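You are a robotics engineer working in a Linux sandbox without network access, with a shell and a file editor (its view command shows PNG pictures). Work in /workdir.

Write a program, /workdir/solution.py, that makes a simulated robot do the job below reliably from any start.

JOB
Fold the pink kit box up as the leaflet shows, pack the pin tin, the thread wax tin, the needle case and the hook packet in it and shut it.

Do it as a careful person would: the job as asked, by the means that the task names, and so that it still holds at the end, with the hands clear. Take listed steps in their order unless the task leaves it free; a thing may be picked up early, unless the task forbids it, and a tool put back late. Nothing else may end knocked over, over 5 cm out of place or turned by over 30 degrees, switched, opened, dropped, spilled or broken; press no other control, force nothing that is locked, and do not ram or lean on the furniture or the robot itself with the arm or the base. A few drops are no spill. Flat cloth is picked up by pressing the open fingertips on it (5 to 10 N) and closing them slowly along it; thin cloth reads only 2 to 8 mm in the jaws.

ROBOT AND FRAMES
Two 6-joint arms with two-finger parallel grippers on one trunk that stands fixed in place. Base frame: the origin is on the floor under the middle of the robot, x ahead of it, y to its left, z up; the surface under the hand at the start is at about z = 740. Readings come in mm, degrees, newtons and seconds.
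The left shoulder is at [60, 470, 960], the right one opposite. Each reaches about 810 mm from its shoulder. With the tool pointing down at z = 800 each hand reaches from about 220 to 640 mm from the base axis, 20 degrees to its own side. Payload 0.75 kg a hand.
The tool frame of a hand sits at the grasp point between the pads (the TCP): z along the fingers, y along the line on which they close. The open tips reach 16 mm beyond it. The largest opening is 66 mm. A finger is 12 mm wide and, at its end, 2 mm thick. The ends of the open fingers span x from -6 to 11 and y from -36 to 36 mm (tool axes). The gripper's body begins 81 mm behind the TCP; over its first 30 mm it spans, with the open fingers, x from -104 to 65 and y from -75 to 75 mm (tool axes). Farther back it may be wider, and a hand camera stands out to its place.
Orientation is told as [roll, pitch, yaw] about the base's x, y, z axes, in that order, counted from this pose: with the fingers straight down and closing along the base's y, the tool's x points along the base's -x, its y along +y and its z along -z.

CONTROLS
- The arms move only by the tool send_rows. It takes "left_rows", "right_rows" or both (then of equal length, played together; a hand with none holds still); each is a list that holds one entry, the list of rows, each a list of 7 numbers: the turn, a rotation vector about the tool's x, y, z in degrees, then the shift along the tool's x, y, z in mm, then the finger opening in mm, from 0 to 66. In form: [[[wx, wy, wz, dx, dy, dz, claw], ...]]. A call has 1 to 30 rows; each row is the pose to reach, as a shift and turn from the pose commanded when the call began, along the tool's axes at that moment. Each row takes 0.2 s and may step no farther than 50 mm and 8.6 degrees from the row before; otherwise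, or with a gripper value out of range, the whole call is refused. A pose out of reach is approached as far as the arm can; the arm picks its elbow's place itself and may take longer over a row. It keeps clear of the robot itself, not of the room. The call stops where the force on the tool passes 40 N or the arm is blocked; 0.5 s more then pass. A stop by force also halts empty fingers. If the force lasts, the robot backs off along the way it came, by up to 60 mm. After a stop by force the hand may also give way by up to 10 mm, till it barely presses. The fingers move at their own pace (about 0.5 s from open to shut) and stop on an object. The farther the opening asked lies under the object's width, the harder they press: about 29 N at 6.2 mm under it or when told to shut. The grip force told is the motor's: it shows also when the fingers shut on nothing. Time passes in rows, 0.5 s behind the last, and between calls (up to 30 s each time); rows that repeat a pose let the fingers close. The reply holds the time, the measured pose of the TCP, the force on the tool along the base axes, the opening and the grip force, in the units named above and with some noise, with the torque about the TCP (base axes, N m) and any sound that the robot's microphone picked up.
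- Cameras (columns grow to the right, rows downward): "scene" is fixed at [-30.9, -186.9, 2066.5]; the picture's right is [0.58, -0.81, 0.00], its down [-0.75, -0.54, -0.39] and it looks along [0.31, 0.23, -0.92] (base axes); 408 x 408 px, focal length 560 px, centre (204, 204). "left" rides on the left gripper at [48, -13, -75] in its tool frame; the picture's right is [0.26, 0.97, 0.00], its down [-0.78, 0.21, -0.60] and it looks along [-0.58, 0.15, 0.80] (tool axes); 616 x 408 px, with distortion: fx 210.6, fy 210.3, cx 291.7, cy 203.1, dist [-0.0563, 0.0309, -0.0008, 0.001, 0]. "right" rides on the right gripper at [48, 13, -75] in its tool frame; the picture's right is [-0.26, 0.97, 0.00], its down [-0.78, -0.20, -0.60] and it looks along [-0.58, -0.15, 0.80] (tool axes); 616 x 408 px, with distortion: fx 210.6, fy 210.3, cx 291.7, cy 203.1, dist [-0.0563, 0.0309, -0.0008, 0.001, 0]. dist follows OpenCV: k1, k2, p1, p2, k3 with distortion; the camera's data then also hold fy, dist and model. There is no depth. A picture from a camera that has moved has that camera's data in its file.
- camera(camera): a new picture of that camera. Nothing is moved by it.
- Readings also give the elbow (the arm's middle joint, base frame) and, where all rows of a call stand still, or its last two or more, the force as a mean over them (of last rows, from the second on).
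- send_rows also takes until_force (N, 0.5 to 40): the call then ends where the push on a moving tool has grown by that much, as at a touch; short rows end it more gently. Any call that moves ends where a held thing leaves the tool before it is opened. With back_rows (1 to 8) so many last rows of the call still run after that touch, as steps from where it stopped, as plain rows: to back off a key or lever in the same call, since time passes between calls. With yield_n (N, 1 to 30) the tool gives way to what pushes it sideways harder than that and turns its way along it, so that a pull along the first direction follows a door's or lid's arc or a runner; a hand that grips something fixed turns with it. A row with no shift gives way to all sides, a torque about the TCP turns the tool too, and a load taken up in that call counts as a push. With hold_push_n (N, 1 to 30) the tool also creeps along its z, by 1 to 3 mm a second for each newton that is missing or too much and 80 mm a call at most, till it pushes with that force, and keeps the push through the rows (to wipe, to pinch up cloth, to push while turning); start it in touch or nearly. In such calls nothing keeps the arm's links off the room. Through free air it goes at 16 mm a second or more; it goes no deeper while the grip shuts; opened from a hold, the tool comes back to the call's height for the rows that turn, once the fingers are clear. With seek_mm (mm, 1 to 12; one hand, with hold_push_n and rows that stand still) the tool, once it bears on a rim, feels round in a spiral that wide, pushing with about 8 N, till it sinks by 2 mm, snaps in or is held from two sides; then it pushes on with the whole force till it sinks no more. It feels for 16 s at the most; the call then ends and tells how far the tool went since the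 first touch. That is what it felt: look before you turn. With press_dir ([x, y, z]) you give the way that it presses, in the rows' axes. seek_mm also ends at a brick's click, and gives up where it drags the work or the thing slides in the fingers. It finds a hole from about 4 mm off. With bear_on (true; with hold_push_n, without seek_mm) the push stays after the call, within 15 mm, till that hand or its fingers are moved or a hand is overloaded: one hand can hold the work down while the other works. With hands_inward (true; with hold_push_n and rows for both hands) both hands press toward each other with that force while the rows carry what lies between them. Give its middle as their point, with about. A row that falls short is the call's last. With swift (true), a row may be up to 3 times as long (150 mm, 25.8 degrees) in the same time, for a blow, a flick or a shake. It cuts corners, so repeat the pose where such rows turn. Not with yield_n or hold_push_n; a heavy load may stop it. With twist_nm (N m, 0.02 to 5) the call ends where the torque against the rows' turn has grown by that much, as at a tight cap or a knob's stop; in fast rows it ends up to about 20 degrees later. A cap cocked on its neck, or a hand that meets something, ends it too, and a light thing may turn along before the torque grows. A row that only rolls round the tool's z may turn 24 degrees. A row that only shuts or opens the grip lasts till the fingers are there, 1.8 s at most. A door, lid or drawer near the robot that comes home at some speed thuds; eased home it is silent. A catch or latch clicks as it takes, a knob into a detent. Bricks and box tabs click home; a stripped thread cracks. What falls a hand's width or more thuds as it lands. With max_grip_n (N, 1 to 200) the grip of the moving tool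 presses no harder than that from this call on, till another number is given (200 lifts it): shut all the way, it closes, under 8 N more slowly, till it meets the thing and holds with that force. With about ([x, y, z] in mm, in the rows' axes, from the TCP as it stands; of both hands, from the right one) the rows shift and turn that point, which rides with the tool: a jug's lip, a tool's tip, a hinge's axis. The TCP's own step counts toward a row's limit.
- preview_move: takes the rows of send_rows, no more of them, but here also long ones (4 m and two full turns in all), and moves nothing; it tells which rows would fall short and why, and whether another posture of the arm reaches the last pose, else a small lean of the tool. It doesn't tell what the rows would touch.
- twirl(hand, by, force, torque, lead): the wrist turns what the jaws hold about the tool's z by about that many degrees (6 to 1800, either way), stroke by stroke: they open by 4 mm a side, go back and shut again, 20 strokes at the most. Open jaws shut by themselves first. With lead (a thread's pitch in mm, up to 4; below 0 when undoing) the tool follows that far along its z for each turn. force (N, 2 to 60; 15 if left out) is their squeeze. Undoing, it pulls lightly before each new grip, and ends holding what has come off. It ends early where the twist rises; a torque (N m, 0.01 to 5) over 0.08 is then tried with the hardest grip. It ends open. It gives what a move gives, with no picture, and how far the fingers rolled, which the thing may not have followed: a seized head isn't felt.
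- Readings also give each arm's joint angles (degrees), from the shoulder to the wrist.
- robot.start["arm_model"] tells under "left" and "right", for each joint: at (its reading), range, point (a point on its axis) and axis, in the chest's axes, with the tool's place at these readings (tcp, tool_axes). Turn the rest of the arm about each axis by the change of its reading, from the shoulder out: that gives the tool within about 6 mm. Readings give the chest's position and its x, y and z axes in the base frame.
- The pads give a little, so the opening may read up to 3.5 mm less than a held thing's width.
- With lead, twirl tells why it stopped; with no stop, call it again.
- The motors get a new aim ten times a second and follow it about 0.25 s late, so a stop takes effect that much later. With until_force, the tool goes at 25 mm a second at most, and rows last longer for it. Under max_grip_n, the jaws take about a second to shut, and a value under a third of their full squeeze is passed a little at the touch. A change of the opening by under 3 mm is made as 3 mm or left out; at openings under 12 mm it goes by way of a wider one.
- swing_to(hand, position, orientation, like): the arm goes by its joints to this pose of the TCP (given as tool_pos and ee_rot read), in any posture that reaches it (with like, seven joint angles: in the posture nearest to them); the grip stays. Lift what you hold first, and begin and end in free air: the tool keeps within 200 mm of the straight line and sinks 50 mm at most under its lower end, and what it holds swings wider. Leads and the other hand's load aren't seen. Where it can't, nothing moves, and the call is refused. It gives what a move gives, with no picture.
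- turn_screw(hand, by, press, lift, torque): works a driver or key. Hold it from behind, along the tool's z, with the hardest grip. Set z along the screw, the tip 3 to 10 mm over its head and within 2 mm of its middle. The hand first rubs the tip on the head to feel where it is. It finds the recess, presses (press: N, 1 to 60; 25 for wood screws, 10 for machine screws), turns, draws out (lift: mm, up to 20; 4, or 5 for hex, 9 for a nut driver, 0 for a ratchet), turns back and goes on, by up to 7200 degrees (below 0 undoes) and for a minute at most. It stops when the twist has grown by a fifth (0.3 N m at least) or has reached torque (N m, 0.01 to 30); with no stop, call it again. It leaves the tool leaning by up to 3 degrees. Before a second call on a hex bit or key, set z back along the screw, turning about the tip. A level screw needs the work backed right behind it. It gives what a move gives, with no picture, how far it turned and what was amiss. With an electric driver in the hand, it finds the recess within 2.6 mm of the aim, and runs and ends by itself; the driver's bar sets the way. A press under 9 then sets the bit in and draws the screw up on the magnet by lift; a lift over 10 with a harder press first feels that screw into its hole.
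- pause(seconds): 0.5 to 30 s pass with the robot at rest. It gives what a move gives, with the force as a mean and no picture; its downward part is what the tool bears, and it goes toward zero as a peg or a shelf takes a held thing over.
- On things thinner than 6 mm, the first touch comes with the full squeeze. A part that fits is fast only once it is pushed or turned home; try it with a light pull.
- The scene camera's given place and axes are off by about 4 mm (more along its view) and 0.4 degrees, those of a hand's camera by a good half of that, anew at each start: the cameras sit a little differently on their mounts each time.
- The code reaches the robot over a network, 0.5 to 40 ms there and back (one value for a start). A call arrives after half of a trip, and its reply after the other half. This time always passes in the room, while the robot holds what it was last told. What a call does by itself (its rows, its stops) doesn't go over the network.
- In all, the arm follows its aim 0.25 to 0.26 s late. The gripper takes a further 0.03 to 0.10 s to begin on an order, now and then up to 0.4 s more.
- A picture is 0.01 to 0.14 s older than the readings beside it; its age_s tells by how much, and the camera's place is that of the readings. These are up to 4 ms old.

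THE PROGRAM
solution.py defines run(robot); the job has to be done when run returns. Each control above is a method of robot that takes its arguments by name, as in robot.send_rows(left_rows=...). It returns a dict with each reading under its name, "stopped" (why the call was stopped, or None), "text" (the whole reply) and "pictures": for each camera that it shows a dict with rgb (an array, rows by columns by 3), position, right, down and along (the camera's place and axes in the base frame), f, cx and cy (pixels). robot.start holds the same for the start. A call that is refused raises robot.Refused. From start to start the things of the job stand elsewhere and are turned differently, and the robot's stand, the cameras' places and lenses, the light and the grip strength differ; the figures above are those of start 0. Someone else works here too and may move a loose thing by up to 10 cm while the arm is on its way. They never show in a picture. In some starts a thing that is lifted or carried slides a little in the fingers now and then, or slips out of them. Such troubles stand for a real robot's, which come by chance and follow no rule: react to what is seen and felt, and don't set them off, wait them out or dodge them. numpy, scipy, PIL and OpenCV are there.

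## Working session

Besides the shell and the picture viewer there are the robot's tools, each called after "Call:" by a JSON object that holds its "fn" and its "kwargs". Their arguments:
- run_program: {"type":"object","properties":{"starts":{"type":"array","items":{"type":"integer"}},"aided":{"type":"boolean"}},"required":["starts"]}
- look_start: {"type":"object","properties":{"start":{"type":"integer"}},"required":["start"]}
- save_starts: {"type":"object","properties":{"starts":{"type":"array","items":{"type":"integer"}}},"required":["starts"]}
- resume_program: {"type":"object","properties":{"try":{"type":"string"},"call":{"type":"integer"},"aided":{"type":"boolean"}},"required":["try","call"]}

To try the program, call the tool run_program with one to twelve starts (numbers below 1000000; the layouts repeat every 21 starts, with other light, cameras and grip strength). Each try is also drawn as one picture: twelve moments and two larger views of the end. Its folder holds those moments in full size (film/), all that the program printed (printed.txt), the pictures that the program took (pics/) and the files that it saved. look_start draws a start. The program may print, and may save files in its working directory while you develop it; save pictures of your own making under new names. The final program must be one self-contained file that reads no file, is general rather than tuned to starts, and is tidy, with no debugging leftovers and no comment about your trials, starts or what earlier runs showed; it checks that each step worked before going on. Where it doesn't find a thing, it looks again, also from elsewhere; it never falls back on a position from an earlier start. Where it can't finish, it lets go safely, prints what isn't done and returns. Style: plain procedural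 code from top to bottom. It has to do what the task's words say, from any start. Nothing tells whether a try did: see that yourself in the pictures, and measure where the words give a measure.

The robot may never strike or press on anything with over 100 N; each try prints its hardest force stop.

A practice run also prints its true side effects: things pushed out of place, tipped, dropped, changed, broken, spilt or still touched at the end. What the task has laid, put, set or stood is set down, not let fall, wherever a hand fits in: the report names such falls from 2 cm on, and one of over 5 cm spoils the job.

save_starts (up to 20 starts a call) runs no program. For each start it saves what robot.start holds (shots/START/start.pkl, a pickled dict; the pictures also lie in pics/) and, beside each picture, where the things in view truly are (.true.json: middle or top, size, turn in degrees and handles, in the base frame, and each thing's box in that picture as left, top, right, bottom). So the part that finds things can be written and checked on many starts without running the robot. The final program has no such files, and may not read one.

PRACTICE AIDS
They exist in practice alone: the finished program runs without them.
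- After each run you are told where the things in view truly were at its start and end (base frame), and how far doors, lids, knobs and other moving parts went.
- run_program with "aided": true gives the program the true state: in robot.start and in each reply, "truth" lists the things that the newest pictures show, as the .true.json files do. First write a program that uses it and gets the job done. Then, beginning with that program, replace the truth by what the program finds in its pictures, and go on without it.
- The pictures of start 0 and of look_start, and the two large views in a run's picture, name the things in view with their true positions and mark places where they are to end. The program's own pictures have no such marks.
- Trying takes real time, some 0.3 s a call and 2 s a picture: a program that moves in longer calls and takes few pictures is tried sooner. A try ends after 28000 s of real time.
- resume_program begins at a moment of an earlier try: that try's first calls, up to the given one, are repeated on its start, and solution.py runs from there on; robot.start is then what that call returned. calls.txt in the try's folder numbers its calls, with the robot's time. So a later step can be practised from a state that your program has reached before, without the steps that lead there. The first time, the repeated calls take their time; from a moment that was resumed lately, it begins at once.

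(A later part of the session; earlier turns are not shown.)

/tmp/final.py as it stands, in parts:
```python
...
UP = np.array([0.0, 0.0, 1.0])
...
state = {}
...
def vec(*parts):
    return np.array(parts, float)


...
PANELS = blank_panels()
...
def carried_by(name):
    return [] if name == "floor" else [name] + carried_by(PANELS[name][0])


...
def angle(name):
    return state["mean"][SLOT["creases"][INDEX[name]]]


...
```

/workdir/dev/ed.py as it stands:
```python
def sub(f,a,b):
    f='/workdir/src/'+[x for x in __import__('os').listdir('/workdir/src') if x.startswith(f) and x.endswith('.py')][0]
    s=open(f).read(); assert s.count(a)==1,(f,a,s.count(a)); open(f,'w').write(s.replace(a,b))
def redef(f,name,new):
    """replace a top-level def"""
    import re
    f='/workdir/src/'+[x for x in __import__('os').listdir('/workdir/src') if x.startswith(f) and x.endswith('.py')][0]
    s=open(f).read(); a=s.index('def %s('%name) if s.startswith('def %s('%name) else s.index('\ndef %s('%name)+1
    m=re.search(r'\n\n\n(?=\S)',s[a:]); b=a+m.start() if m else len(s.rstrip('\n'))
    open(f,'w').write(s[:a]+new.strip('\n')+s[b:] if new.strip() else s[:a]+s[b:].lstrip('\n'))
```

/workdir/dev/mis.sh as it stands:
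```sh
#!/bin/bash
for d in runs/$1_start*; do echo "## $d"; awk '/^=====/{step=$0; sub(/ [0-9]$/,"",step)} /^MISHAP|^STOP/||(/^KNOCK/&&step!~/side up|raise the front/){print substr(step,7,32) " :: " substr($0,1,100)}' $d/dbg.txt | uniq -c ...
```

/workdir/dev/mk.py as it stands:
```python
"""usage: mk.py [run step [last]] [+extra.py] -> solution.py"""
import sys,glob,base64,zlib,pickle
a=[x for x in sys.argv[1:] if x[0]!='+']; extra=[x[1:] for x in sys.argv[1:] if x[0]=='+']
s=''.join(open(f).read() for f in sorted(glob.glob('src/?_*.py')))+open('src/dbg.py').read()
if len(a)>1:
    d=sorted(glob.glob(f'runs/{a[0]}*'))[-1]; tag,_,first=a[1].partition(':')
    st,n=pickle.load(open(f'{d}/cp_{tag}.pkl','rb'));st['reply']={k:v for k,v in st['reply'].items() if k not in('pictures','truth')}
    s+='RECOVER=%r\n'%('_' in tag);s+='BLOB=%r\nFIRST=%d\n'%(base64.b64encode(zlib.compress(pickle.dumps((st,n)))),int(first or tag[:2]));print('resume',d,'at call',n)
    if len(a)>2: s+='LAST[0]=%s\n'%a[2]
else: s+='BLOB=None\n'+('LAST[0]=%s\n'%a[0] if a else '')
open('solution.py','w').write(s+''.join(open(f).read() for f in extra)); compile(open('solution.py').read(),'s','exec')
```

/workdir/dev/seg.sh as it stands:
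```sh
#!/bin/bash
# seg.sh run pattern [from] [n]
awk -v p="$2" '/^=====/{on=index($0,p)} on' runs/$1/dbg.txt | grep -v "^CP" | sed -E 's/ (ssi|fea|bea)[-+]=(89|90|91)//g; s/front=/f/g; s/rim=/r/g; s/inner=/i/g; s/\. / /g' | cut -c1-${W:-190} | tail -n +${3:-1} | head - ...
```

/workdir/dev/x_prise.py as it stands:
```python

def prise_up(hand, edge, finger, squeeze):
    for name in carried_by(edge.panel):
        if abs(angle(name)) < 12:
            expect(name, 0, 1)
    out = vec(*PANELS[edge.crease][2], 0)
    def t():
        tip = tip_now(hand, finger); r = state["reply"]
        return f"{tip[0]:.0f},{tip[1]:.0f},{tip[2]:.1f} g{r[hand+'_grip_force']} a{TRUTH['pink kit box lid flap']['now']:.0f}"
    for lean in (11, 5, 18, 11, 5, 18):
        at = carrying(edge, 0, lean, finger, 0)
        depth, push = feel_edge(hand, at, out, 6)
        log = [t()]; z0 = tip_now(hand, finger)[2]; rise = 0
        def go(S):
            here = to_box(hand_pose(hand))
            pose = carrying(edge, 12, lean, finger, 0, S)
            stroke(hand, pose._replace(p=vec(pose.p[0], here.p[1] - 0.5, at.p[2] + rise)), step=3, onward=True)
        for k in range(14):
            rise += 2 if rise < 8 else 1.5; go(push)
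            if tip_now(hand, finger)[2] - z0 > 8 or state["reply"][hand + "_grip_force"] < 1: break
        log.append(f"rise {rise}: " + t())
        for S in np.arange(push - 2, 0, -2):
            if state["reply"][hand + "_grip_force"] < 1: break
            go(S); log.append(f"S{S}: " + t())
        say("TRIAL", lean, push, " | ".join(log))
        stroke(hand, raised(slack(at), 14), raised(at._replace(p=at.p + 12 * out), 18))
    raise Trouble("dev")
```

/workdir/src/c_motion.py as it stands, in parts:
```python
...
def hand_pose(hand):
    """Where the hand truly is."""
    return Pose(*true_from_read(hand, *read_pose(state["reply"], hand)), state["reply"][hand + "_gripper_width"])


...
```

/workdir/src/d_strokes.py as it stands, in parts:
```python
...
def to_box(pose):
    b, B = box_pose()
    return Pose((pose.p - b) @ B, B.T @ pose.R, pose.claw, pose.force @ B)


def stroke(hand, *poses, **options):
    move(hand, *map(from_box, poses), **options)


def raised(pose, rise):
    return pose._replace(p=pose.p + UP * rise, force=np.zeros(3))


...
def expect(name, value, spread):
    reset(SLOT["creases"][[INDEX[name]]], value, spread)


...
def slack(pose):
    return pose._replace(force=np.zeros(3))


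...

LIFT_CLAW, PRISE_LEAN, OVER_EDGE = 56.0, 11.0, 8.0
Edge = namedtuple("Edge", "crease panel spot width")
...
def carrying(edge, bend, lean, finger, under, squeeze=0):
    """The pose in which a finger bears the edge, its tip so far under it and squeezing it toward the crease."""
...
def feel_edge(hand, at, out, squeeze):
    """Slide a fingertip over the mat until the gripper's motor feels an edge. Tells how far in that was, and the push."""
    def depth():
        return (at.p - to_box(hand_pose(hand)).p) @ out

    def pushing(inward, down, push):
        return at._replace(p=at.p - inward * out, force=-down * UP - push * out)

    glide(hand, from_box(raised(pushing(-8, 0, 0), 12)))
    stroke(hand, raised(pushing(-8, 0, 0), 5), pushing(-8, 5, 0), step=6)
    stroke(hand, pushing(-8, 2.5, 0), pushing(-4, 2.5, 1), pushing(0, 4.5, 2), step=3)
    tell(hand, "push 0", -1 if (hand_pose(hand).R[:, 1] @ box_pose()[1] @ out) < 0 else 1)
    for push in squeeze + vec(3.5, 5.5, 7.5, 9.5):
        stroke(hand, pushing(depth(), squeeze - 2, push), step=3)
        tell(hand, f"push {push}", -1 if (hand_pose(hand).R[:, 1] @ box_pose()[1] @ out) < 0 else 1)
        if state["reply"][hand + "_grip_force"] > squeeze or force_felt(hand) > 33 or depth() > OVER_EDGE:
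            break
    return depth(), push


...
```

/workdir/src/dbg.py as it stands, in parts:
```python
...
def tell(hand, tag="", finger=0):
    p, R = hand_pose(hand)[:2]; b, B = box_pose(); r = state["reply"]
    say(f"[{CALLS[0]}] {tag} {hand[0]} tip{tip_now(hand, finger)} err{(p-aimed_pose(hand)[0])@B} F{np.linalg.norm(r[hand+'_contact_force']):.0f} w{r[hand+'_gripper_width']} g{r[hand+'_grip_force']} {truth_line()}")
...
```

```bash
cd /workdir; python3 - <<'E'
exec(open('dev/ed.py').read())
sub('d_','LIFT_CLAW, PRISE_LEAN, OVER_EDGE = 56.0, 11.0, 8.0','LIFT_CLAW, PRISE_LEAN, PRISE_PUSH, OVER_EDGE = 56.0, 11.0, 12.0, 8.0')
sub('d_','''feels an edge. Tells how far in that was, and the push."""''','''feels an edge. Tells whether it did."""''')
sub('d_','''    return depth(), push
''','''    return depth() < OVER_EDGE
''')
redef('d_','prise_up','''
def prise_up(hand, edge, finger, squeeze):
    """Take an edge that lies on the mat up by friction, till its crease has a set.

    The push follows the panel step by step, so that the arm does not wind up and fling it."""
    for name in carried_by(edge.panel):
        if abs(angle(name)) < 12:
            expect(name, 0, 1)
    out, at = vec(*PANELS[edge.crease][2], 0), carrying(edge, 0, PRISE_LEAN, finger, 0)
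    arc = [carrying(edge, bend, PRISE_LEAN, finger, 0, PRISE_PUSH) for bend in np.linspace(0, 39, 14)]
    heights = [pose.p[2] - at.p[2] for pose in arc]
    if feel_edge(hand, at, out, squeeze):
        ground = hand_pose(hand).p[2]
        for rise in np.arange(3, heights[-1] + 18, 3):
            k = np.searchsorted(heights, hand_pose(hand).p[2] - ground)
            if k >= len(arc) - 1 or state["reply"][hand + "_grip_force"] < 1:
                break
            ahead = (to_box(hand_pose(hand)).p + arc[k + 1].p - arc[k].p - at.p) @ out - 0.5
            stroke(hand, arc[k]._replace(p=at.p + ahead * out + rise * UP), step=3, onward=True)
            tell(hand, "step", finger)
        tell(hand, "prised", finger)
    stroke(hand, *(slack(pose._replace(p=pose.p + 4 * out)) for pose in arc[:5:-3]), raised(at._replace(p=at.p + 12 * out), 18))
''')
E
cat > dev/steps.sh <<'E'
#!/bin/bash
# compact trace of each prise: z/F/g/angle
for d in runs/$1_start*; do echo "## $d"; awk '/^=====/{s=$0; sub(/===== (fold the |raise the )?/,"",s)} /\] step /{if(!on){printf "%s:",substr(s,1,14)}; on=1; match($0,/err\[[^]]*\]/); e=substr($0,RSTART+4,RLENGTH-5); split(e,E," "); match($0,/ F[0-9]+/); f=substr($0,RSTART+2,RLENGTH-2); match($0,/ g[0-9]+/); g=substr($0,RSTART+2,RLENGTH-2); a=$NF; if(a!~/=/)a="0"; sub(/.*=/,"",a); printf " %d/%s/%s/%s",E[3],f,g,a} /\] prised /{on=0; print ""}' $d/dbg.txt; done
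E
chmod +x dev/steps.sh; python3 dev/mk.py 088_start84 11 14
```

```text
resume runs/088_start84 at call 319
```

Call:
{"fn": "resume_program", "kwargs": {"try": "088_start84", "call": 319, "aided": true}}

```text
start 84: the program ran to its end; ended at 842 s after 114 calls; force stops 0; side effects: none; picture: runs/092_start84/film.png
truly, at the start (base frame, mm): pink kit box middle [385.0, -101.0, 741.0], turned 22.0 degrees; pin tin middle [511.0, 339.0, 757.0], turned -87.0 degrees; pink kit box inside top [384.0, -99.0, 743.0], turned 22.0 degrees; thread wax tin middle [516.0, 259.0, 757.0], turned -87.0 degrees; needle case middle [439.0, 295.0, 757.0], turned -83.0 degrees; hook packet middle [366.0, 290.0, 757.0], turned -92.0 degrees; pink kit box back wall middle [349.0, -12.0, 741.0], turned to -0.0 degrees (shut 90.0, open 0.0); pink kit box lid middle [315.0, 72.0, 741.0], turned to 0.0 degrees (shut 90.0, open 0.0); pink kit box left back ear middle [237.0, -58.0, 741.0], turned to 0.0 degrees (shut 90.0, open 0.0); pink kit box right back ear middle [460.0, 33.0, 741.0], turned to 0.0 degrees (shut 90.0, open 0.0); pink kit box left side middle [273.0, -146.0, 741.0], turned to 0.0 degrees (shut 90.0, open 0.0); pink kit box right side middle [497.0, -55.0, 741.0], turned to 0.0 degrees (shut 90.0, open 0.0); pink kit box left lid wing middle [211.0, 33.0, 741.0], turned to 0.0 degrees (shut 90.0, open 0.0); pink kit box right lid wing middle [415.0, 116.0, 741.0], turned to 0.0 degrees (shut 90.0, open 0.0); pink kit box front wall middle [421.0, -189.0, 741.0], turned to -0.0 degrees (shut 90.0, open 0.0); pink kit box lid flap middle [282.0, 152.0, 741.0], turned to 0.0 degrees (shut 90.0, open 0.0)
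truly, at the end (base frame, mm): pink kit box middle [318.0, -22.0, 788.0], turned -90.0 degrees; pin tin middle [511.0, 339.0, 757.0], turned -87.0 degrees; thread wax tin middle [516.0, 259.0, 757.0], turned -87.0 degrees; needle case middle [439.0, 295.0, 757.0], turned -83.0 degrees; hook packet middle [366.0, 290.0, 757.0], turned -92.0 degrees; notions board middle [444.0, 295.0, 744.0], turned -87.0 degrees; pink kit box right side middle [334.0, -119.0, 806.0], turned to 88.9 degrees (shut 90.0, open 0.0); pink kit box left side middle [334.0, 74.0, 806.0], turned to 91.1 degrees (shut 90.0, open 0.0); pink kit box wall top middle [298.0, -22.0, 870.0], turned to 81.5 degrees (shut 90.0, open 0.0); pink kit box front wall middle [279.0, -22.0, 853.0], turned to 89.5 degrees (shut 90.0, open 0.0); pink kit box right back ear middle [388.0, -92.0, 761.0], turned to 84.9 degrees (shut 90.0, open 0.0); pink kit box right lid wing middle [490.0, -113.0, 760.0], turned to 93.5 degrees (shut 90.0, open 0.0); pink kit box left back ear middle [386.0, 47.0, 761.0], turned to 87.4 degrees (shut 90.0, open 0.0)
truly, parts that move: pink kit box back wall turns from 90 (shut) to 0 (open) degrees: -0 at the start, -0 to 41.1 on the way, 40.6 at the end; pink kit box lid turns from 90 (shut) to 0 (open) degrees: 0 at the start, -0.2 to 0.1 on the way, -0 at the end; pink kit box left back ear turns from 90 (shut) to 0 (open) degrees: 0 at the start, 0 to 87.4 on the way, 87.4 at the end; pink kit box right back ear turns from 90 (shut) to 0 (open) degrees: 0 at the start, 0 to 85.1 on the way, 84.9 at the end; pink kit box left side turns from 90 (shut) to 0 (open) degrees: 0 at the start, 0 to 91.1 on the way, 91.1 at the end; pink kit box right side turns from 90 (shut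) to 0 (open) degrees: 0 at the start, 0 to 89 on the way, 88.9 at the end; pink kit box left lid wing turns from 90 (shut) to 0 (open) degrees: 0 at the start, 0 to 164.7 on the way, 96.3 at the end; pink kit box right lid wing turns from 90 (shut) to 0 (open) degrees: 0 at the start, 0 to 160.3 on the way, 93.5 at the end
STOP dev stop
```

```bash
cd /workdir; dev/steps.sh 092; dev/mis.sh 092; python3 dev/mk.py 088_start89 11 14
```

```text
## runs/092_start84
lid's flap in : 0/17/7/1 -3/17/8/2 -3/24/7/6 -4/23/7/8 -2/17/7/15 -1/18/8/22 -1/24/7/27 0/19/6/33 0/17/6/40
lid's left win: -1/19/8/0 -4/19/8/1 -6/18/7/2 -9/15/6/3 -9/15/6/7 -9/16/6/11 -10/16/6/15 -6/16/6/25 -4/21/5/32 -2/26/5/41
lid's right wi: -2/15/7/0 -5/16/7/1 -7/17/6/2 -8/16/7/5 -8/16/6/9 -9/16/6/12 -8/16/6/18 -7/16/6/25 -2/16/5/37 0/27/5/48
## runs/092_start84
 1 fold the lid's right wing in :: STOP dev stop
resume runs/088_start89 at call 321
```

```bash
cd /workdir; python3 dev/mk.py
```

```text
(no output)
```

Call:
{"fn": "run_program", "kwargs": {"starts": [89,94,77,46,85,42], "aided": true}}

```text
start 89: the program ran to its end; ended at 1084 s after 601 calls; force stops 0; side effects: none; picture: runs/093_start89/film.png
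truly, at the start (base frame, mm): pink kit box middle [356.0, -58.0, 741.0], turned 23.0 degrees; pin tin middle [505.0, 376.0, 757.0], turned -86.0 degrees; pink kit box inside top [355.0, -56.0, 743.0], turned 23.0 degrees; thread wax tin middle [511.0, 296.0, 757.0], turned -86.0 degrees; needle case middle [434.0, 330.0, 757.0], turned -82.0 degrees; hook packet middle [361.0, 325.0, 757.0], turned -91.0 degrees; pink kit box back wall middle [319.0, 31.0, 741.0], turned to -0.0 degrees (shut 90.0, open 0.0); pink kit box left back ear middle [208.0, -16.0, 741.0], turned to 0.0 degrees (shut 90.0, open 0.0); pink kit box lid middle [284.0, 114.0, 741.0], turned to -0.0 degrees (shut 90.0, open 0.0); pink kit box left side middle [245.0, -104.0, 741.0], turned to 0.0 degrees (shut 90.0, open 0.0); pink kit box left lid wing middle [181.0, 74.0, 741.0], turned to 0.0 degrees (shut 90.0, open 0.0); notions board middle [438.0, 330.0, 744.0], turned -86.0 degrees; pink kit box right back ear middle [430.0, 77.0, 741.0], turned to 0.0 degrees (shut 90.0, open 0.0); pink kit box right side middle [467.0, -11.0, 741.0], turned to 0.0 degrees (shut 90.0, open 0.0); pink kit box front wall middle [393.0, -146.0, 741.0], turned to -0.0 degrees (shut 90.0, open 0.0); pink kit box right lid wing middle [384.0, 159.0, 741.0], turned to 0.0 degrees (shut 90.0, open 0.0)
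truly, at the end (base frame, mm): pink kit box middle [369.0, 32.0, 741.0], turned -121.0 degrees; pink kit box inside top [370.0, 31.0, 743.0], turned -121.0 degrees; notions board middle [438.0, 330.0, 744.0], turned -86.0 degrees; pink kit box wall top middle [310.0, 67.0, 790.0], turned to 87.6 degrees (shut 90.0, open 0.0); pink kit box left side middle [418.0, 114.0, 766.0], turned to 91.3 degrees (shut 90.0, open 0.0); pink kit box front wall middle [307.0, 69.0, 766.0], turned to 89.4 degrees (shut 90.0, open 0.0); pink kit box inner wall middle [313.0, 65.0, 766.0], turned to 91.5 degrees (shut 90.0, open 0.0); pink kit box lid flap middle [317.0, 63.0, 765.0], turned to 85.2 degrees (shut 90.0, open 0.0); pink kit box right side middle [319.0, -51.0, 766.0], turned to 89.6 degrees (shut 90.0, open 0.0); pink kit box right lid wing middle [326.0, -49.0, 769.0], turned to 92.7 degrees (shut 90.0, open 0.0); pink kit box lid middle [375.0, 29.0, 787.0], turned to 94.5 degrees (shut 90.0, open 0.0)
truly, parts that move: pink kit box back wall turns from 90 (shut) to 0 (open) degrees: -0 at the start, -1.4 to 90.7 on the way, 87.5 at the end; pink kit box left back ear turns from 90 (shut) to 0 (open) degrees: 0 at the start, -8.4 to 149.3 on the way, 89.5 at the end; pink kit box lid turns from 90 (shut) to 0 (open) degrees: -0 at the start, -0.2 to 94.5 on the way, 94.5 at the end; pink kit box left side turns from 90 (shut) to 0 (open) degrees: 0 at the start, 0 to 138.6 on the way, 91.3 at the end; pink kit box left lid wing turns from 90 (shut) to 0 (open) degrees: 0 at the start, 0 to 164.8 on the way, 95.6 at the end; pink kit box right back ear turns from 90 (shut) to 0 (open) degrees: 0 at the start, -2.1 to 140.4 on the way, 89.4 at the end; pink kit box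 right side turns from 90 (shut) to 0 (open) degrees: 0 at the start, 0 to 135.4 on the way, 89.6 at the end; pink kit box front wall turns from 90 (shut) to 0 (open) degrees: -0 at the start, -0 to 90.9 on the way, 89.4 at the end
The box is folded, packed and shut.

start 94: the program ran to its end; ended at 1137 s after 632 calls; force stops 0; side effects: none; picture: runs/093_start94/film.png
truly, at the start (base frame, mm): pink kit box middle [377.0, -125.0, 741.0], turned -6.0 degrees; pin tin middle [533.0, 330.0, 757.0], turned -84.0 degrees; pink kit box inside top [377.0, -123.0, 743.0], turned -6.0 degrees; thread wax tin middle [542.0, 251.0, 757.0], turned -84.0 degrees; needle case middle [463.0, 282.0, 757.0], turned -80.0 degrees; hook packet middle [391.0, 274.0, 757.0], turned -89.0 degrees; pink kit box back wall middle [386.0, -29.0, 741.0], turned to -0.0 degrees (shut 90.0, open 0.0); pink kit box lid middle [395.0, 61.0, 741.0], turned to 0.0 degrees (shut 90.0, open 0.0); pink kit box left back ear middle [266.0, -18.0, 741.0], turned to 0.0 degrees (shut 90.0, open 0.0); pink kit box left lid wing middle [286.0, 75.0, 741.0], turned to 0.0 degrees (shut 90.0, open 0.0); pink kit box left side middle [257.0, -113.0, 741.0], turned to 0.0 degrees (shut 90.0, open 0.0); pink kit box right back ear middle [506.0, -42.0, 741.0], turned to 0.0 degrees (shut 90.0, open 0.0); pink kit box lid flap middle [404.0, 146.0, 741.0], turned to 0.0 degrees (shut 90.0, open 0.0); pink kit box right lid wing middle [505.0, 53.0, 741.0], turned to 0.0 degrees (shut 90.0, open 0.0); pink kit box right side middle [497.0, -136.0, 741.0], turned to 0.0 degrees (shut 90.0, open 0.0); pink kit box front wall middle [367.0, -220.0, 741.0], turned to -0.0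 degrees (shut 90.0, open 0.0)
truly, at the end (base frame, mm): pink kit box inside top [365.0, 32.0, 743.0], turned -122.0 degrees; notions board middle [468.0, 283.0, 744.0], turned -84.0 degrees; pink kit box wall top middle [305.0, 68.0, 790.0], turned to 88.3 degrees (shut 90.0, open 0.0); pink kit box left side middle [414.0, 115.0, 766.0], turned to 91.0 degrees (shut 90.0, open 0.0); pink kit box front wall middle [302.0, 70.0, 766.0], turned to 89.4 degrees (shut 90.0, open 0.0); pink kit box inner wall middle [308.0, 66.0, 766.0], turned to 90.9 degrees (shut 90.0, open 0.0); pink kit box lid flap middle [312.0, 64.0, 767.0], turned to 86.0 degrees (shut 90.0, open 0.0); pink kit box right side middle [313.0, -50.0, 766.0], turned to 89.6 degrees (shut 90.0, open 0.0); pink kit box right lid wing middle [320.0, -47.0, 770.0], turned to 94.9 degrees (shut 90.0, open 0.0); pink kit box lid middle [369.0, 29.0, 788.0], turned to 93.7 degrees (shut 90.0, open 0.0)
truly, parts that move: pink kit box back wall turns from 90 (shut) to 0 (open) degrees: -0 at the start, -0.5 to 90.7 on the way, 87.5 at the end; pink kit box lid turns from 90 (shut) to 0 (open) degrees: 0 at the start, -0.3 to 93.7 on the way, 93.7 at the end; pink kit box left back ear turns from 90 (shut) to 0 (open) degrees: 0 at the start, -12.6 to 147.9 on the way, 87.3 at the end; pink kit box left lid wing turns from 90 (shut) to 0 (open) degrees: 0 at the start, 0 to 164.8 on the way, 96 at the end; pink kit box left side turns from 90 (shut) to 0 (open) degrees: 0 at the start, 0 to 140.5 on the way, 91 at the end; pink kit box right back ear turns from 90 (shut) to 0 (open) degrees: 0 at the start, -5.9 to 144.7 on the way, 89.4 at the end; pink kit box lid flap turns from 90 (shut) to 0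 (open) degrees: 0 at the start, 0 to 123 on the way, 86 at the end; pink kit box right lid wing turns from 90 (shut) to 0 (open) degrees: 0 at the start, 0 to 163.4 on the way, 94.9 at the end
The box is folded, packed and shut.

start 77: the program ran to its end; ended at 1127 s after 621 calls; force stops 0; side effects: none; picture: runs/093_start77/film.png
truly, at the start (base frame, mm): pink kit box middle [400.0, -66.0, 741.0], turned -165.0 degrees; pin tin middle [528.0, 294.0, 757.0], turned -94.0 degrees; pink kit box inside top [401.0, -67.0, 743.0], turned -165.0 degrees; thread wax tin middle [523.0, 214.0, 757.0], turned -94.0 degrees; needle case middle [451.0, 259.0, 757.0], turned -90.0 degrees; hook packet middle [378.0, 263.0, 757.0], turned -99.0 degrees; pink kit box front wall middle [376.0, 27.0, 741.0], turned to -0.0 degrees (shut 90.0, open 0.0); pink kit box right side middle [284.0, -97.0, 741.0], turned to 0.0 degrees (shut 90.0, open 0.0); pink kit box right front ear middle [259.0, -3.0, 741.0], turned to -0.0 degrees (shut 90.0, open 0.0); pink kit box wall top middle [368.0, 53.0, 741.0], turned to -0.0 degrees (shut 90.0, open 0.0); pink kit box inner wall middle [361.0, 79.0, 741.0], turned to -0.0 degrees (shut 90.0, open 0.0); pink kit box back wall middle [425.0, -158.0, 741.0], turned to -0.0 degrees (shut 90.0, open 0.0); pink kit box right back ear middle [309.0, -189.0, 741.0], turned to 0.0 degrees (shut 90.0, open 0.0); pink kit box left side middle [517.0, -34.0, 741.0], turned to 0.0 degrees (shut 90.0, open 0.0); notions board middle [456.0, 258.0, 744.0], turned -94.0 degrees; pink kit box left front ear middle [491.0, 60.0, 741.0], turned to -0.0 degrees (shut 90.0, open 0.0)
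truly, at the end (base frame, mm): pink kit box inside top [362.0, 38.0, 743.0], turned -121.0 degrees; notions board middle [456.0, 258.0, 744.0], turned -94.0 degrees; pink kit box wall top middle [301.0, 74.0, 790.0], turned to 87.5 degrees (shut 90.0, open 0.0); pink kit box left side middle [409.0, 121.0, 766.0], turned to 90.7 degrees (shut 90.0, open 0.0); pink kit box front wall middle [298.0, 75.0, 766.0], turned to 89.4 degrees (shut 90.0, open 0.0); pink kit box inner wall middle [305.0, 72.0, 766.0], turned to 91.6 degrees (shut 90.0, open 0.0); pink kit box lid flap middle [308.0, 69.0, 768.0], turned to 86.2 degrees (shut 90.0, open 0.0); pink kit box right lid wing middle [318.0, -42.0, 770.0], turned to 93.3 degrees (shut 90.0, open 0.0); pink kit box right side middle [311.0, -44.0, 766.0], turned to 91.6 degrees (shut 90.0, open 0.0); pink kit box lid middle [366.0, 35.0, 788.0], turned to 93.5 degrees (shut 90.0, open 0.0)
truly, parts that move: pink kit box front wall turns from 90 (shut) to 0 (open) degrees: -0 at the start, -1.6 to 90.6 on the way, 89.4 at the end; pink kit box right side turns from 90 (shut) to 0 (open) degrees: 0 at the start, 0 to 139.3 on the way, 91.6 at the end; pink kit box right front ear turns from 90 (shut) to 0 (open) degrees: -0 at the start, -9.9 to 141.3 on the way, 89.6 at the end; pink kit box wall top turns from 90 (shut) to 0 (open) degrees: -0 at the start, -0 to 89 on the way, 87.5 at the end; pink kit box inner wall turns from 90 (shut) to 0 (open) degrees: -0 at the start, -0 to 135.3 on the way, 91.6 at the end; pink kit box back wall turns from 90 (shut) to 0 (open) degrees: -0 at the start, -0.9 to 91.1 on the way, 87.4 at the end; pink kit box right back ear turns from 90 (shut) to 0 (open) degrees: 0 at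 the start, -9.9 to 152.7 on the way, 89.5 at the end; pink kit box left side turns from 90 (shut) to 0 (open) degrees: 0 at the start, 0 to 136 on the way, 90.7 at the end
The box is folded, packed and shut.

start 46: the program ran to its end; ended at 1377 s after 739 calls; force stops 1, the hardest at 42 N; side effects: none; picture: runs/093_start46/film.png
truly, at the start (base frame, mm): pink kit box middle [392.0, -108.0, 741.0], turned -177.0 degrees; pin tin middle [544.0, 319.0, 757.0], turned -87.0 degrees; pink kit box inside top [392.0, -109.0, 743.0], turned -177.0 degrees; thread wax tin middle [548.0, 239.0, 757.0], turned -87.0 degrees; needle case middle [471.0, 275.0, 757.0], turned -83.0 degrees; hook packet middle [398.0, 271.0, 757.0], turned -92.0 degrees; pink kit box front wall middle [386.0, -12.0, 741.0], turned to -0.0 degrees (shut 90.0, open 0.0); pink kit box wall top middle [385.0, 15.0, 741.0], turned to -0.0 degrees (shut 90.0, open 0.0); pink kit box inner wall middle [383.0, 42.0, 741.0], turned to -0.0 degrees (shut 90.0, open 0.0); pink kit box right front ear middle [266.0, -17.0, 741.0], turned to -0.0 degrees (shut 90.0, open 0.0); pink kit box right side middle [271.0, -115.0, 741.0], turned to 0.0 degrees (shut 90.0, open 0.0); pink kit box left front ear middle [507.0, -4.0, 741.0], turned to -0.0 degrees (shut 90.0, open 0.0); pink kit box back wall middle [397.0, -203.0, 741.0], turned to -0.0 degrees (shut 90.0, open 0.0); pink kit box left side middle [512.0, -101.0, 741.0], turned to 0.0 degrees (shut 90.0, open 0.0); pink kit box right back ear middle [277.0, -210.0, 741.0], turned to 0.0 degrees (shut 90.0, open 0.0); notions board middle [476.0, 275.0, 744.0], turned -87.0 degrees
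truly, at the end (base frame, mm): pink kit box inside top [370.0, 39.0, 743.0], turned -122.0 degrees; notions board middle [476.0, 275.0, 744.0], turned -87.0 degrees; pink kit box wall top middle [310.0, 76.0, 790.0], turned to 89.7 degrees (shut 90.0, open 0.0); pink kit box left side middle [419.0, 122.0, 766.0], turned to 90.1 degrees (shut 90.0, open 0.0); pink kit box front wall middle [307.0, 77.0, 766.0], turned to 89.4 degrees (shut 90.0, open 0.0); pink kit box inner wall middle [313.0, 74.0, 766.0], turned to 89.4 degrees (shut 90.0, open 0.0); pink kit box lid flap middle [317.0, 71.0, 766.0], turned to 85.4 degrees (shut 90.0, open 0.0); pink kit box right side middle [318.0, -42.0, 766.0], turned to 90.5 degrees (shut 90.0, open 0.0); pink kit box right lid wing middle [325.0, -40.0, 769.0], turned to 93.7 degrees (shut 90.0, open 0.0); pink kit box lid middle [374.0, 36.0, 787.0], turned to 94.3 degrees (shut 90.0, open 0.0)
truly, parts that move: pink kit box front wall turns from 90 (shut) to 0 (open) degrees: -0 at the start, -2.7 to 90.7 on the way, 89.4 at the end; pink kit box wall top turns from 90 (shut) to 0 (open) degrees: -0 at the start, -0 to 102.4 on the way, 89.7 at the end; pink kit box inner wall turns from 90 (shut) to 0 (open) degrees: -0 at the start, -0 to 115.9 on the way, 89.4 at the end; pink kit box right front ear turns from 90 (shut) to 0 (open) degrees: -0 at the start, -13.9 to 141.4 on the way, 89.6 at the end; pink kit box right side turns from 90 (shut) to 0 (open) degrees: 0 at the start, 0 to 141.2 on the way, 90.5 at the end; pink kit box left front ear turns from 90 (shut) to 0 (open) degrees: -0 at the start, -4.5 to 140.7 on the way, 89.6 at the end; pink kit box back wall turns from 90 (shut) to 0 (open) degrees: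 -0 at the start, -1 to 90.9 on the way, 87.5 at the end; pink kit box left side turns from 90 (shut) to 0 (open) degrees: 0 at the start, 0 to 136.7 on the way, 90.1 at the end
The box is folded, packed and shut.

start 85: the program ran to its end; ended at 1213 s after 643 calls; force stops 2, the hardest at 40 N; side effects: none; picture: runs/093_start85/film.png
truly, at the start (base frame, mm): pink kit box middle [359.0, -128.0, 741.0], turned 3.0 degrees; pin tin middle [521.0, 308.0, 757.0], turned -95.0 degrees; pink kit box inside top [359.0, -126.0, 743.0], turned 3.0 degrees; thread wax tin middle [514.0, 228.0, 757.0], turned -95.0 degrees; needle case middle [443.0, 274.0, 757.0], turned -91.0 degrees; hook packet middle [370.0, 281.0, 757.0], turned -100.0 degrees; notions board middle [448.0, 274.0, 744.0], turned -95.0 degrees; pink kit box left back ear middle [234.0, -39.0, 741.0], turned to 0.0 degrees (shut 90.0, open 0.0); pink kit box back wall middle [354.0, -32.0, 741.0], turned to -0.0 degrees (shut 90.0, open 0.0); pink kit box left side middle [239.0, -134.0, 741.0], turned to 0.0 degrees (shut 90.0, open 0.0); pink kit box left lid wing middle [239.0, 55.0, 741.0], turned to 0.0 degrees (shut 90.0, open 0.0); pink kit box lid middle [349.0, 58.0, 741.0], turned to 0.0 degrees (shut 90.0, open 0.0); pink kit box left front ear middle [244.0, -232.0, 741.0], turned to -0.0 degrees (shut 90.0, open 0.0); pink kit box front wall middle [364.0, -223.0, 741.0], turned to -0.0 degrees (shut 90.0, open 0.0); pink kit box right back ear middle [474.0, -26.0, 741.0], turned to 0.0 degrees (shut 90.0, open 0.0); pink kit box lid flap middle [344.0, 144.0, 741.0], turned to 0.0 degrees (shut 90.0, open 0.0)
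truly, at the end (base frame, mm): pink kit box inside top [367.0, 31.0, 743.0], turned -121.0 degrees; notions board middle [448.0, 274.0, 744.0], turned -95.0 degrees; pink kit box wall top middle [307.0, 68.0, 790.0], turned to 86.9 degrees (shut 90.0, open 0.0); pink kit box left side middle [416.0, 114.0, 766.0], turned to 90.7 degrees (shut 90.0, open 0.0); pink kit box front wall middle [304.0, 69.0, 766.0], turned to 89.4 degrees (shut 90.0, open 0.0); pink kit box inner wall middle [310.0, 66.0, 766.0], turned to 92.2 degrees (shut 90.0, open 0.0); pink kit box lid flap middle [314.0, 63.0, 764.0], turned to 84.8 degrees (shut 90.0, open 0.0); pink kit box right side middle [315.0, -51.0, 766.0], turned to 89.7 degrees (shut 90.0, open 0.0); pink kit box right lid wing middle [322.0, -49.0, 768.0], turned to 92.7 degrees (shut 90.0, open 0.0); pink kit box lid middle [371.0, 28.0, 787.0], turned to 94.9 degrees (shut 90.0, open 0.0)
truly, parts that move: pink kit box left back ear turns from 90 (shut) to 0 (open) degrees: 0 at the start, -16.5 to 144 on the way, 86.9 at the end; pink kit box back wall turns from 90 (shut) to 0 (open) degrees: -0 at the start, -2.5 to 90.7 on the way, 87.6 at the end; pink kit box left side turns from 90 (shut) to 0 (open) degrees: 0 at the start, 0 to 142.1 on the way, 90.7 at the end; pink kit box left lid wing turns from 90 (shut) to 0 (open) degrees: 0 at the start, 0 to 172 on the way, 100.5 at the end; pink kit box lid turns from 90 (shut) to 0 (open) degrees: 0 at the start, -0.2 to 94.9 on the way, 94.9 at the end; pink kit box left front ear turns from 90 (shut) to 0 (open) degrees: -0 at the start, -16.5 to 141.9 on the way, 89.6 at the end; pink kit box front wall turns from 90 (shut) to 0 (open) degrees: -0 at the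 start, -0 to 90.7 on the way, 89.4 at the end; pink kit box right back ear turns from 90 (shut) to 0 (open) degrees: 0 at the start, -7.9 to 149.5 on the way, 89.4 at the end
The box is folded, packed and shut.

start 42: the program ran to its end; ended at 1146 s after 631 calls; force stops 1, the hardest at 40 N; side effects: none; picture: runs/093_start42/film.png
truly, at the start (base frame, mm): pink kit box middle [385.0, -101.0, 741.0], turned 22.0 degrees; pin tin middle [511.0, 339.0, 757.0], turned -87.0 degrees; pink kit box inside top [384.0, -99.0, 743.0], turned 22.0 degrees; thread wax tin middle [516.0, 259.0, 757.0], turned -87.0 degrees; needle case middle [439.0, 295.0, 757.0], turned -83.0 degrees; hook packet middle [366.0, 290.0, 757.0], turned -92.0 degrees; pink kit box back wall middle [349.0, -12.0, 741.0], turned to -0.0 degrees (shut 90.0, open 0.0); pink kit box left back ear middle [237.0, -58.0, 741.0], turned to 0.0 degrees (shut 90.0, open 0.0); pink kit box left side middle [273.0, -146.0, 741.0], turned to 0.0 degrees (shut 90.0, open 0.0); pink kit box lid middle [315.0, 72.0, 741.0], turned to 0.0 degrees (shut 90.0, open 0.0); pink kit box right back ear middle [460.0, 33.0, 741.0], turned to 0.0 degrees (shut 90.0, open 0.0); pink kit box right side middle [497.0, -55.0, 741.0], turned to 0.0 degrees (shut 90.0, open 0.0); pink kit box front wall middle [421.0, -189.0, 741.0], turned to -0.0 degrees (shut 90.0, open 0.0); pink kit box left lid wing middle [211.0, 33.0, 741.0], turned to 0.0 degrees (shut 90.0, open 0.0); notions board middle [444.0, 295.0, 744.0], turned -87.0 degrees; pink kit box right lid wing middle [415.0, 116.0, 741.0], turned to 0.0 degrees (shut 90.0, open 0.0)
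truly, at the end (base frame, mm): pink kit box middle [365.0, 33.0, 741.0], turned -120.0 degrees; pin tin middle [357.0, 72.0, 752.0], turned -118.0 degrees; pink kit box inside top [367.0, 32.0, 743.0], turned -120.0 degrees; thread wax tin middle [321.0, 20.0, 752.0], turned -115.0 degrees; notions board middle [444.0, 295.0, 744.0], turned -87.0 degrees; pink kit box wall top middle [306.0, 67.0, 790.0], turned to 86.8 degrees (shut 90.0, open 0.0); pink kit box left side middle [414.0, 116.0, 766.0], turned to 91.3 degrees (shut 90.0, open 0.0); pink kit box front wall middle [303.0, 69.0, 766.0], turned to 89.4 degrees (shut 90.0, open 0.0); pink kit box inner wall middle [309.0, 65.0, 766.0], turned to 92.3 degrees (shut 90.0, open 0.0); pink kit box lid flap middle [313.0, 63.0, 769.0], turned to 86.5 degrees (shut 90.0, open 0.0); pink kit box right side middle [316.0, -51.0, 766.0], turned to 89.6 degrees (shut 90.0, open 0.0); pink kit box right lid wing middle [323.0, -47.0, 771.0], turned to 95.5 degrees (shut 90.0, open 0.0); pink kit box lid middle [371.0, 29.0, 789.0], turned to 93.1 degrees (shut 90.0, open 0.0)
truly, parts that move: pink kit box back wall turns from 90 (shut) to 0 (open) degrees: -0 at the start, -1.6 to 90.6 on the way, 87.4 at the end; pink kit box left back ear turns from 90 (shut) to 0 (open) degrees: 0 at the start, -14.8 to 146.7 on the way, 87.6 at the end; pink kit box left side turns from 90 (shut) to 0 (open) degrees: 0 at the start, 0 to 141.6 on the way, 91.3 at the end; pink kit box lid turns from 90 (shut) to 0 (open) degrees: 0 at the start, -0.2 to 93.1 on the way, 93.1 at the end; pink kit box right back ear turns from 90 (shut) to 0 (open) degrees: 0 at the start, -8.4 to 140.4 on the way, 89.4 at the end; pink kit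 box right side turns from 90 (shut) to 0 (open) degrees: 0 at the start, 0 to 138.6 on the way, 89.6 at the end; pink kit box front wall turns from 90 (shut) to 0 (open) degrees: -0 at the start, -0 to 90.7 on the way, 89.4 at the end; pink kit box left lid wing turns from 90 (shut) to 0 (open) degrees: 0 at the start, 0 to 165.9 on the way, 96.2 at the end
The box is folded, packed and shut.
```

```bash
cd /workdir; dev/mis.sh 093; dev/steps.sh 093 | awk '/^##/{printf "\n%s ",$2; next}{n=split($0,a," "); printf "| %s %d..%s ", substr($0,1,index($0,":")-1), gsub(/\//,"/")/3, a[n]}'
```

```text
## runs/093_start42
 1 fold the lid's flap in :: MISHAP stopped in row 21 (right hand): the force on the tool passed its limit at 40 N (the readings 
## runs/093_start46
 1 click the inner wall down :: MISHAP stopped in row 3 (left hand): the force on the tool passed its limit at 42 N (the readings ar
 1 click the inner wall down :: MISHAP the wall top did not close over the ears
 1 click the inner wall down :: MISHAP stopped in row 8 (left hand): the held thing left the tool; the commanded pose is now the mea
 1 fold the back wall up :: KNOCK [510] right back ear 91.8 -> 98.4
 1 fold the back wall up :: KNOCK [511] right back ear 98.4 -> 87.9
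## runs/093_start77
 1 fold the back wall up :: KNOCK [392] right back ear 93.3 -> 102.4
 1 fold the back wall up :: KNOCK [393] right back ear 102.4 -> 87.9
## runs/093_start85
 1 fold the back wall up :: KNOCK [355] left back ear 93.6 -> 86.1
 1 fold the back wall up :: KNOCK [355] right back ear 94.1 -> 87.4
 1 fold the lid's left wing in :: MISHAP stopped in row 2 (left hand): the force on the tool passed its limit at 40 N (the readings ar
 1 fold the lid's left wing in :: MISHAP stopped in row 3 (left hand): the force on the tool passed its limit at 40 N (the readings ar
## runs/093_start89
 1 fold the back wall up :: KNOCK [373] left back ear 93.9 -> 87.5
## runs/093_start94
 1 fold the back wall up :: KNOCK [403] right back ear 91.5 -> 85.3

runs/093_start42 | left side up 0 9..-1/6/0/8 | right side up  10..0/26/6/39 | front wall 0 12..2/19/6/82 | lid's flap in  9..-1/20/6/37 | lid's left win 11..-4/24/5/44 | lid's right wi 11..-2/10/4/50 
runs/093_start46 | right side up  13..-7/14/5/42 | left side up 0 11..-4/25/6/38 | front wall 0 15..-6/20/2/81 | lid's flap in  8..0/16/6/40 | lid's left win 10..-1/28/5/45 | lid's right wi 11..-3/19/2/67 
runs/093_start77 | right side up  12..-4/16/5/41 | left side up 0 10..1/28/5/40 | front wall 0 13..1/29/5/81 | lid's flap in  9..0/15/6/40 | lid's left win 10..0/27/4/49 | lid's right wi 10..-5/6/0/9 
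runs/093_start85 | left side up 0 11..-2/14/5/40 | right side up  10..0/25/6/39 | front wall 0 13..3/14/3/81 | lid's flap in  9..-1/19/6/39 | lid's left win 10..-6/7/0/6 | lid's right wi 10..-3/21/6/40 
runs/093_start89 | left side up 0 10..0/7/0/9 | right side up  9..-1/11/0/10 | front wall 0 13..0/17/5/81 | lid's flap in  9..0/15/6/41 | lid's left win 10..-4/30/5/40 | lid's right wi 9..-3/5/0/9 
runs/093_start94 | left side up 0 9..0/5/0/10 | right side up  10..0/22/6/39 | front wall 0 9..7/5/0/82 | front wall 0 12..1/15/2/82 | lid's flap in  8..3/16/6/42 | lid's left win 10..-5/18/5/39 | lid's right wi 11..-6/15/5/41 
```

```bash
cd /workdir; grep -B3 "^MISHAP" runs/093_start42/dbg.txt | sed -E 's/ \([-0-9,t]+\)//' | cut -c1-230 | head -5; echo; grep -B5 "^MISHAP" runs/093_start85/dbg.txt | sed -E 's/ \([-0-9,t]+\)//' | cut -c1-170 | grep -v "^MISHAP"; echo; W=150 dev/seg.sh 093_start46 "click the inner" 1 70 | grep -v "^thing" | sed -E 's/ \([-0-9,t]+\)//; s/ (fea|bea|ssi)[-+]=[0-9]+//g' | head -24
```

```text
[396] prised l tip[-40.6 282.7 24.8] err[-0.2 0.3 -1.5] F20 w56.9 g6.9 flap=37
[398] look left 0.96/472 EST [361.6 -90.8 -37.1] flap=13 TRUE flap=14
[399] stopped in row 21 (right hand): the force on the tool passed its limit at 40 N (the readings are from after the stop); the commanded pose is now the measured one
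MISHAP stopped in row 21 (right hand): the force on the tool passed its limit at 40 N (the readings are from after the stop); the commanded pose is now the measured one

[432] prised l tip[-102.6 160.6 22.2] err[22.9 -19.3 -6.9] F7 w54.9 g0.0 wwi-=6
[434] look left 0.84/358 EST [304.1 -20.1 -90.8] wwi-=6 TRUE wwi-=6
[437] push 0 l tip[-135.4 177.7 -0.5] err[-3.4 -1.7 -0.5] F29 w55.7 g2.8 wwi-=6
[438] push 10.5 l tip[-130.2 176. -0.4] err[5.5 -3.8 0.1] F17 w56.8 g5.8 wwi-=6
[439] stopped in row 2 (left hand): the force on the tool passed its limit at 40 N (the readings are from after the stop); the commanded pose is now the measured one
--
[452] look right 0.90/40 EST [303.9 -21.1 -91.] wwi-=6 TRUE wwi-=6
[456] look left 0.87/341 EST [305.5 -21.4 -91.2] wwi-=6 TRUE wwi-=6
[459] push 0 l tip[-138.5 179.9 -0.5] err[-5.3 0.5 -0.4] F30 w58.0 g3.4 wwi-=6
[460] push 9.5 l tip[-130.8 176.8 -0.4] err[7.1 -3.2 0.2] F16 w57.4 g4.6 wwi-=6
[461] stopped in row 3 (left hand): the force on the tool passed its limit at 40 N (the readings are from after the stop); the commanded pose is now the measured one

===== click the inner wall down 0
PLAN 25/25 r (('side', 1), ((124, 0), array([-1., 0.]), -1))
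[260] look right 0.97/222 EST [389.5 -32.8 167.] f40 r11 i49 TRUE f37 r58 i1 b
[266] look right 0.97/392 EST [396.3 35.6 202.6] f41 r12 i48 TRUE f38 r58 i1 b
PLAN 13/12 l (-1, -1) hold ((122, 15), array([-1., 0.]), -1)
[268] look right 0.95/461 EST [396.3 35.6 202.6] f41 r14 i45 TRUE f38 r58 i1 b
[272] look right 0.94/134 EST [397.9 37 202.5] f41 r14 i45 TRUE f38 r58 i1 fea
[274] look left 0.94/468 EST [398.2 37.2 202.4] f40 r19 i40 TRUE f38 r58 i1 fe
[276] key 1 l tip[-51.8 -113.6 58.4] err[-0.8 -1.8 -2.7] F14 w65.8 g0.0 f38 r58 i1
[277] key 2 l tip[-51.7 -86.6 66.6] err[-0.3 -3.7 -4.4] F18 w66.0 g0.1 f58 r62 i1
[278] key 3 l tip[-53.2 -61.3 60.7] err[-1.6 -3.1 -3.5] F22 w66.0 g0.5 f75 r76 i3
[279] key 4 l tip[-52.5 -56.2 57.6] err[-0.7 -2.9 -3.7] F23 w52.0 g0.8 f77 r82 i4
[280] key 5 l tip[-54.1 -47.6 48.5] err[-2.1 -4.3 -4.4] F18 w48.0 g0.9 f80 r96 i6
[281] key 6 l tip[-54.2 -46.6 47.8] err[-2 -0.4 5.4] F20 w45.6 g1.6 f81 r94 i11
[282] key 7 l tip[-53.9 -47.3 45.9] err[-1.5 6.3 11.8] F16 w45.2 g1.1 f81 r90 i21
[283] key 8 l tip[-55.4 -48.1 46.2] err[-3.7 5.4 10.8] F20 w62.8 g0.1 f82 r90 i20
[284] key 9 l tip[-58.2 -49.9 45.8] err[-5.7 3.8 10.6] F17 w62.8 g0.5 f82 r90 i20
[285] key 10 l tip[-58.5 -52 44.9] err[-6.3 3 9.5] F12 w35.4 g1.5 f83 r90 i20
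[286] stopped in row 3 (left hand): the held thing left the tool; the commanded pose is now the measured one
[287] key 11 l tip[-55 -54.8 35.1] err[-2.9 1 1.1] F6 w24.8 g1.7 f88 r97 i41
[289] shut l tip[-54.4 -61.2 33.2] err[-2.4 -3.9 -3.9] F4 w16.0 g33.2 f89 r97 i62
[290] upright l tip[-54.7 -61.6 32.5] err[-2.6 -0.7 2.5] F17 w14.6 g33.5 f89 r97 i62
[297] settle l tip[-58.1 -67.4 34.6] err[0 -0.4 0.] F17 w14.4 g33.3 f89 r96 i63 back=1
PLAN 19/16 r [85 -68] l12
```

```bash
cd /workdir; for d in runs/0{76,79,83,88,93}_start*; do echo -n "$(basename $d | sed 's/_start/:/') "; grep -m1 "DONE bend the wall" $d/dbg.txt | sed -E 's/.*EST.*rim=([-0-9]+) inner=([-0-9]+).*TRUE(.*)/E\1,\2 \3/; s/ \([^)]*\)//; s/ (front|ssi.|fea.|bea.|back|lid)=[-0-9]+//g; s/rim=/r/; s/inner=/i/' | tr '\n' ' '; echo -n "x$(grep -c '===== click' $d/dbg.txt); "; done | fold -w 200; echo; dev/steps.sh 093 | grep -E "/0/[0-9]+$" | cut -c1-170
```

```text
076:12 E8,51  r1 i59 x1; 076:19 E8,51  r3 i56 x1; 076:20 E9,51  r3 i57 x1; 076:22 E8,51  r3 i58 x1; 076:23 E6,50  r3 i56 x1; 076:26 E9,52  r3 i58 x1; 079:42 x0; 079:45 E9,51  r6 i54 x1; 079:46 x0; 079
:48 E9,51  r3 i60 x1; 079:49 E8,50  r3 i56 x1; 079:50 E8,51  r4 i57 x1; 079:51 E10,50  r3 i58 x1; 079:52 E10,51  r9 i54 x1; 079:53 E9,51  r1 i60 x1; 079:55 E9,51  r5 i56 x1; 079:56 E6,56  r7 i54 x1; 0
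79:57 E7,51  r1 i59 x1; 083:46 E8,51  r4 i58 x1; 083:55 E10,51  r56 i5 x2; 083:63 E11,50  r10 i50 x1; 083:64 E10,51  r9 i53 x1; 083:65 E7,51  r11 i49 x1; 083:67 E15,48  r10 i54 x1; 083:69 E9,52  r10 i
51 x1; 083:70 E9,50  r5 i55 x1; 083:75 E10,52  r6 i55 x1; 083:77 E11,51  r55 i8 x2; 088:84 E9,50  r1 i59 x1; 088:85 E9,50  r1 i59 x1; 088:86 E7,51  r7 i54 x1; 088:87 E7,50  r1 i59 x1; 088:88 E11,52  r
8 i54 x1; 088:89 E12,48  r7 i54 x1; 088:90 E7,50  r5 i54 x1; 088:92 E7,51  r1 i60 x1; 088:94 E8,51  r1 i59 x1; 088:98 E8,54  r8 i53 x1; 093:42 E10,50  r5 i57 x1; 093:46 E10,51  r58 i1 x4; 093:77 E8,51
  r10 i52 x1; 093:85 E11,50  r10 i54 x1; 093:89 E9,51  r4 i57 x1; 093:94 E9,51  r11 i50 x1; 
left side up 0: -3/16/7/1 -5/17/7/2 -4/16/8/7 -4/17/6/10 -4/17/6/14 -4/16/7/19 -4/17/6/22 -3/17/5/28 -1/6/0/8
lid's right wi: -3/24/8/0 -5/17/7/1 -8/17/7/1 -8/18/8/5 -11/17/7/6 -13/17/7/7 -12/16/6/13 -11/16/6/18 -10/16/6/25 -5/6/0/9
lid's left win: -2/14/7/1 -4/20/6/2 -7/18/7/3 -9/17/5/4 -10/16/5/6 -12/20/5/9 -12/15/5/12 -11/15/5/18 -10/14/5/24 -6/7/0/6
left side up 0: -2/17/7/2 -5/18/6/3 -5/14/6/6 -5/16/6/9 -5/18/5/13 -5/17/5/17 -4/15/5/22 -3/13/6/26 -3/15/6/30 0/7/0/9
right side up : -1/22/9/2 -1/28/8/5 -1/22/7/9 -2/32/7/12 0/31/7/18 0/31/7/24 0/29/7/27 -1/24/7/29 -1/11/0/10
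lid's right wi: 0/22/8/6 0/26/8/9 -2/23/8/10 -4/21/7/12 -5/19/7/14 -6/20/7/18 -8/16/6/18 -7/15/6/25 -3/5/0/9
left side up 0: -2/18/7/2 -4/16/7/3 -4/15/7/7 -4/17/6/11 -4/19/6/15 -3/16/7/20 -4/18/7/23 -3/18/7/27 0/5/0/10
front wall 0: -2/21/7/82 -2/22/7/82 -3/20/8/82 -2/22/8/82 -2/21/7/82 -1/21/8/82 0/20/8/82 -1/23/8/82 7/5/0/82
```

```bash
cd /workdir; ls runs | tail -3; cp -r src bak/src_093; python3 dev/final.py; cp solution.py bak/final_093.py; grep -nE "tell\(|say\(|peek\(|checkpoint\(|truth|open\(|pickle|imwrite" solution.py; python3 -c "import ast;ast.parse(open('solution.py').read())"; sed -n '/^def feel_edge/,/^def lift_edge/p' solution.py
```

```text
093_start85
093_start89
093_start94
unused top: []
2279 lines; over 130: 11
def feel_edge(hand, at, out, squeeze):
    """Slide a fingertip over the mat until the gripper's motor feels an edge. Tells whether it did."""
    def depth():
        return (at.p - to_box(hand_pose(hand)).p) @ out

    def pushing(inward, down, push):
        return at._replace(p=at.p - inward * out, force=-down * UP - push * out)

    glide(hand, from_box(raised(pushing(-8, 0, 0), 12)))
    stroke(hand, raised(pushing(-8, 0, 0), 5), pushing(-8, 5, 0), step=6)
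    stroke(hand, pushing(-8, 2.5, 0), pushing(-4, 2.5, 1), pushing(0, 4.5, 2), step=3)
    for push in squeeze + vec(3.5, 5.5, 7.5, 9.5):
        stroke(hand, pushing(depth(), squeeze - 2, push), step=3)
        if state["reply"][hand + "_grip_force"] > squeeze or force_felt(hand) > 33 or depth() > OVER_EDGE:
            break
    return depth() < OVER_EDGE


def prise_up(hand, edge, finger, squeeze):
    """Take an edge that lies on the mat up by friction, till its crease has a set.

    The push follows the panel step by step, so that the arm does not wind up and fling it."""
    for name in carried_by(edge.panel):
        if abs(angle(name)) < 12:
            expect(name, 0, 1)
    out, at = vec(*PANELS[edge.crease][2], 0), carrying(edge, 0, PRISE_LEAN, finger, 0)
    arc = [carrying(edge, bend, PRISE_LEAN, finger, 0, PRISE_PUSH) for bend in np.linspace(0, 39, 14)]
    heights = [pose.p[2] - at.p[2] for pose in arc]
    if feel_edge(hand, at, out, squeeze):
        ground = hand_pose(hand).p[2]
        for rise in np.arange(3, heights[-1] + 18, 3):
            k = np.searchsorted(heights, hand_pose(hand).p[2] - ground)
            if k >= len(arc) - 1 or state["reply"][hand + "_grip_force"] < 1:
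                break
            ahead = (to_box(hand_pose(hand)).p + arc[k + 1].p - arc[k].p - at.p) @ out - 0.5
            stroke(hand, arc[k]._replace(p=at.p + ahead * out + rise * UP), step=3, onward=True)
    stroke(hand, *(slack(pose._replace(p=pose.p + 4 * out)) for pose in arc[:5:-3]), raised(at._replace(p=at.p + 12 * out), 18))


def lift_edge(plan, top, squeeze):
```

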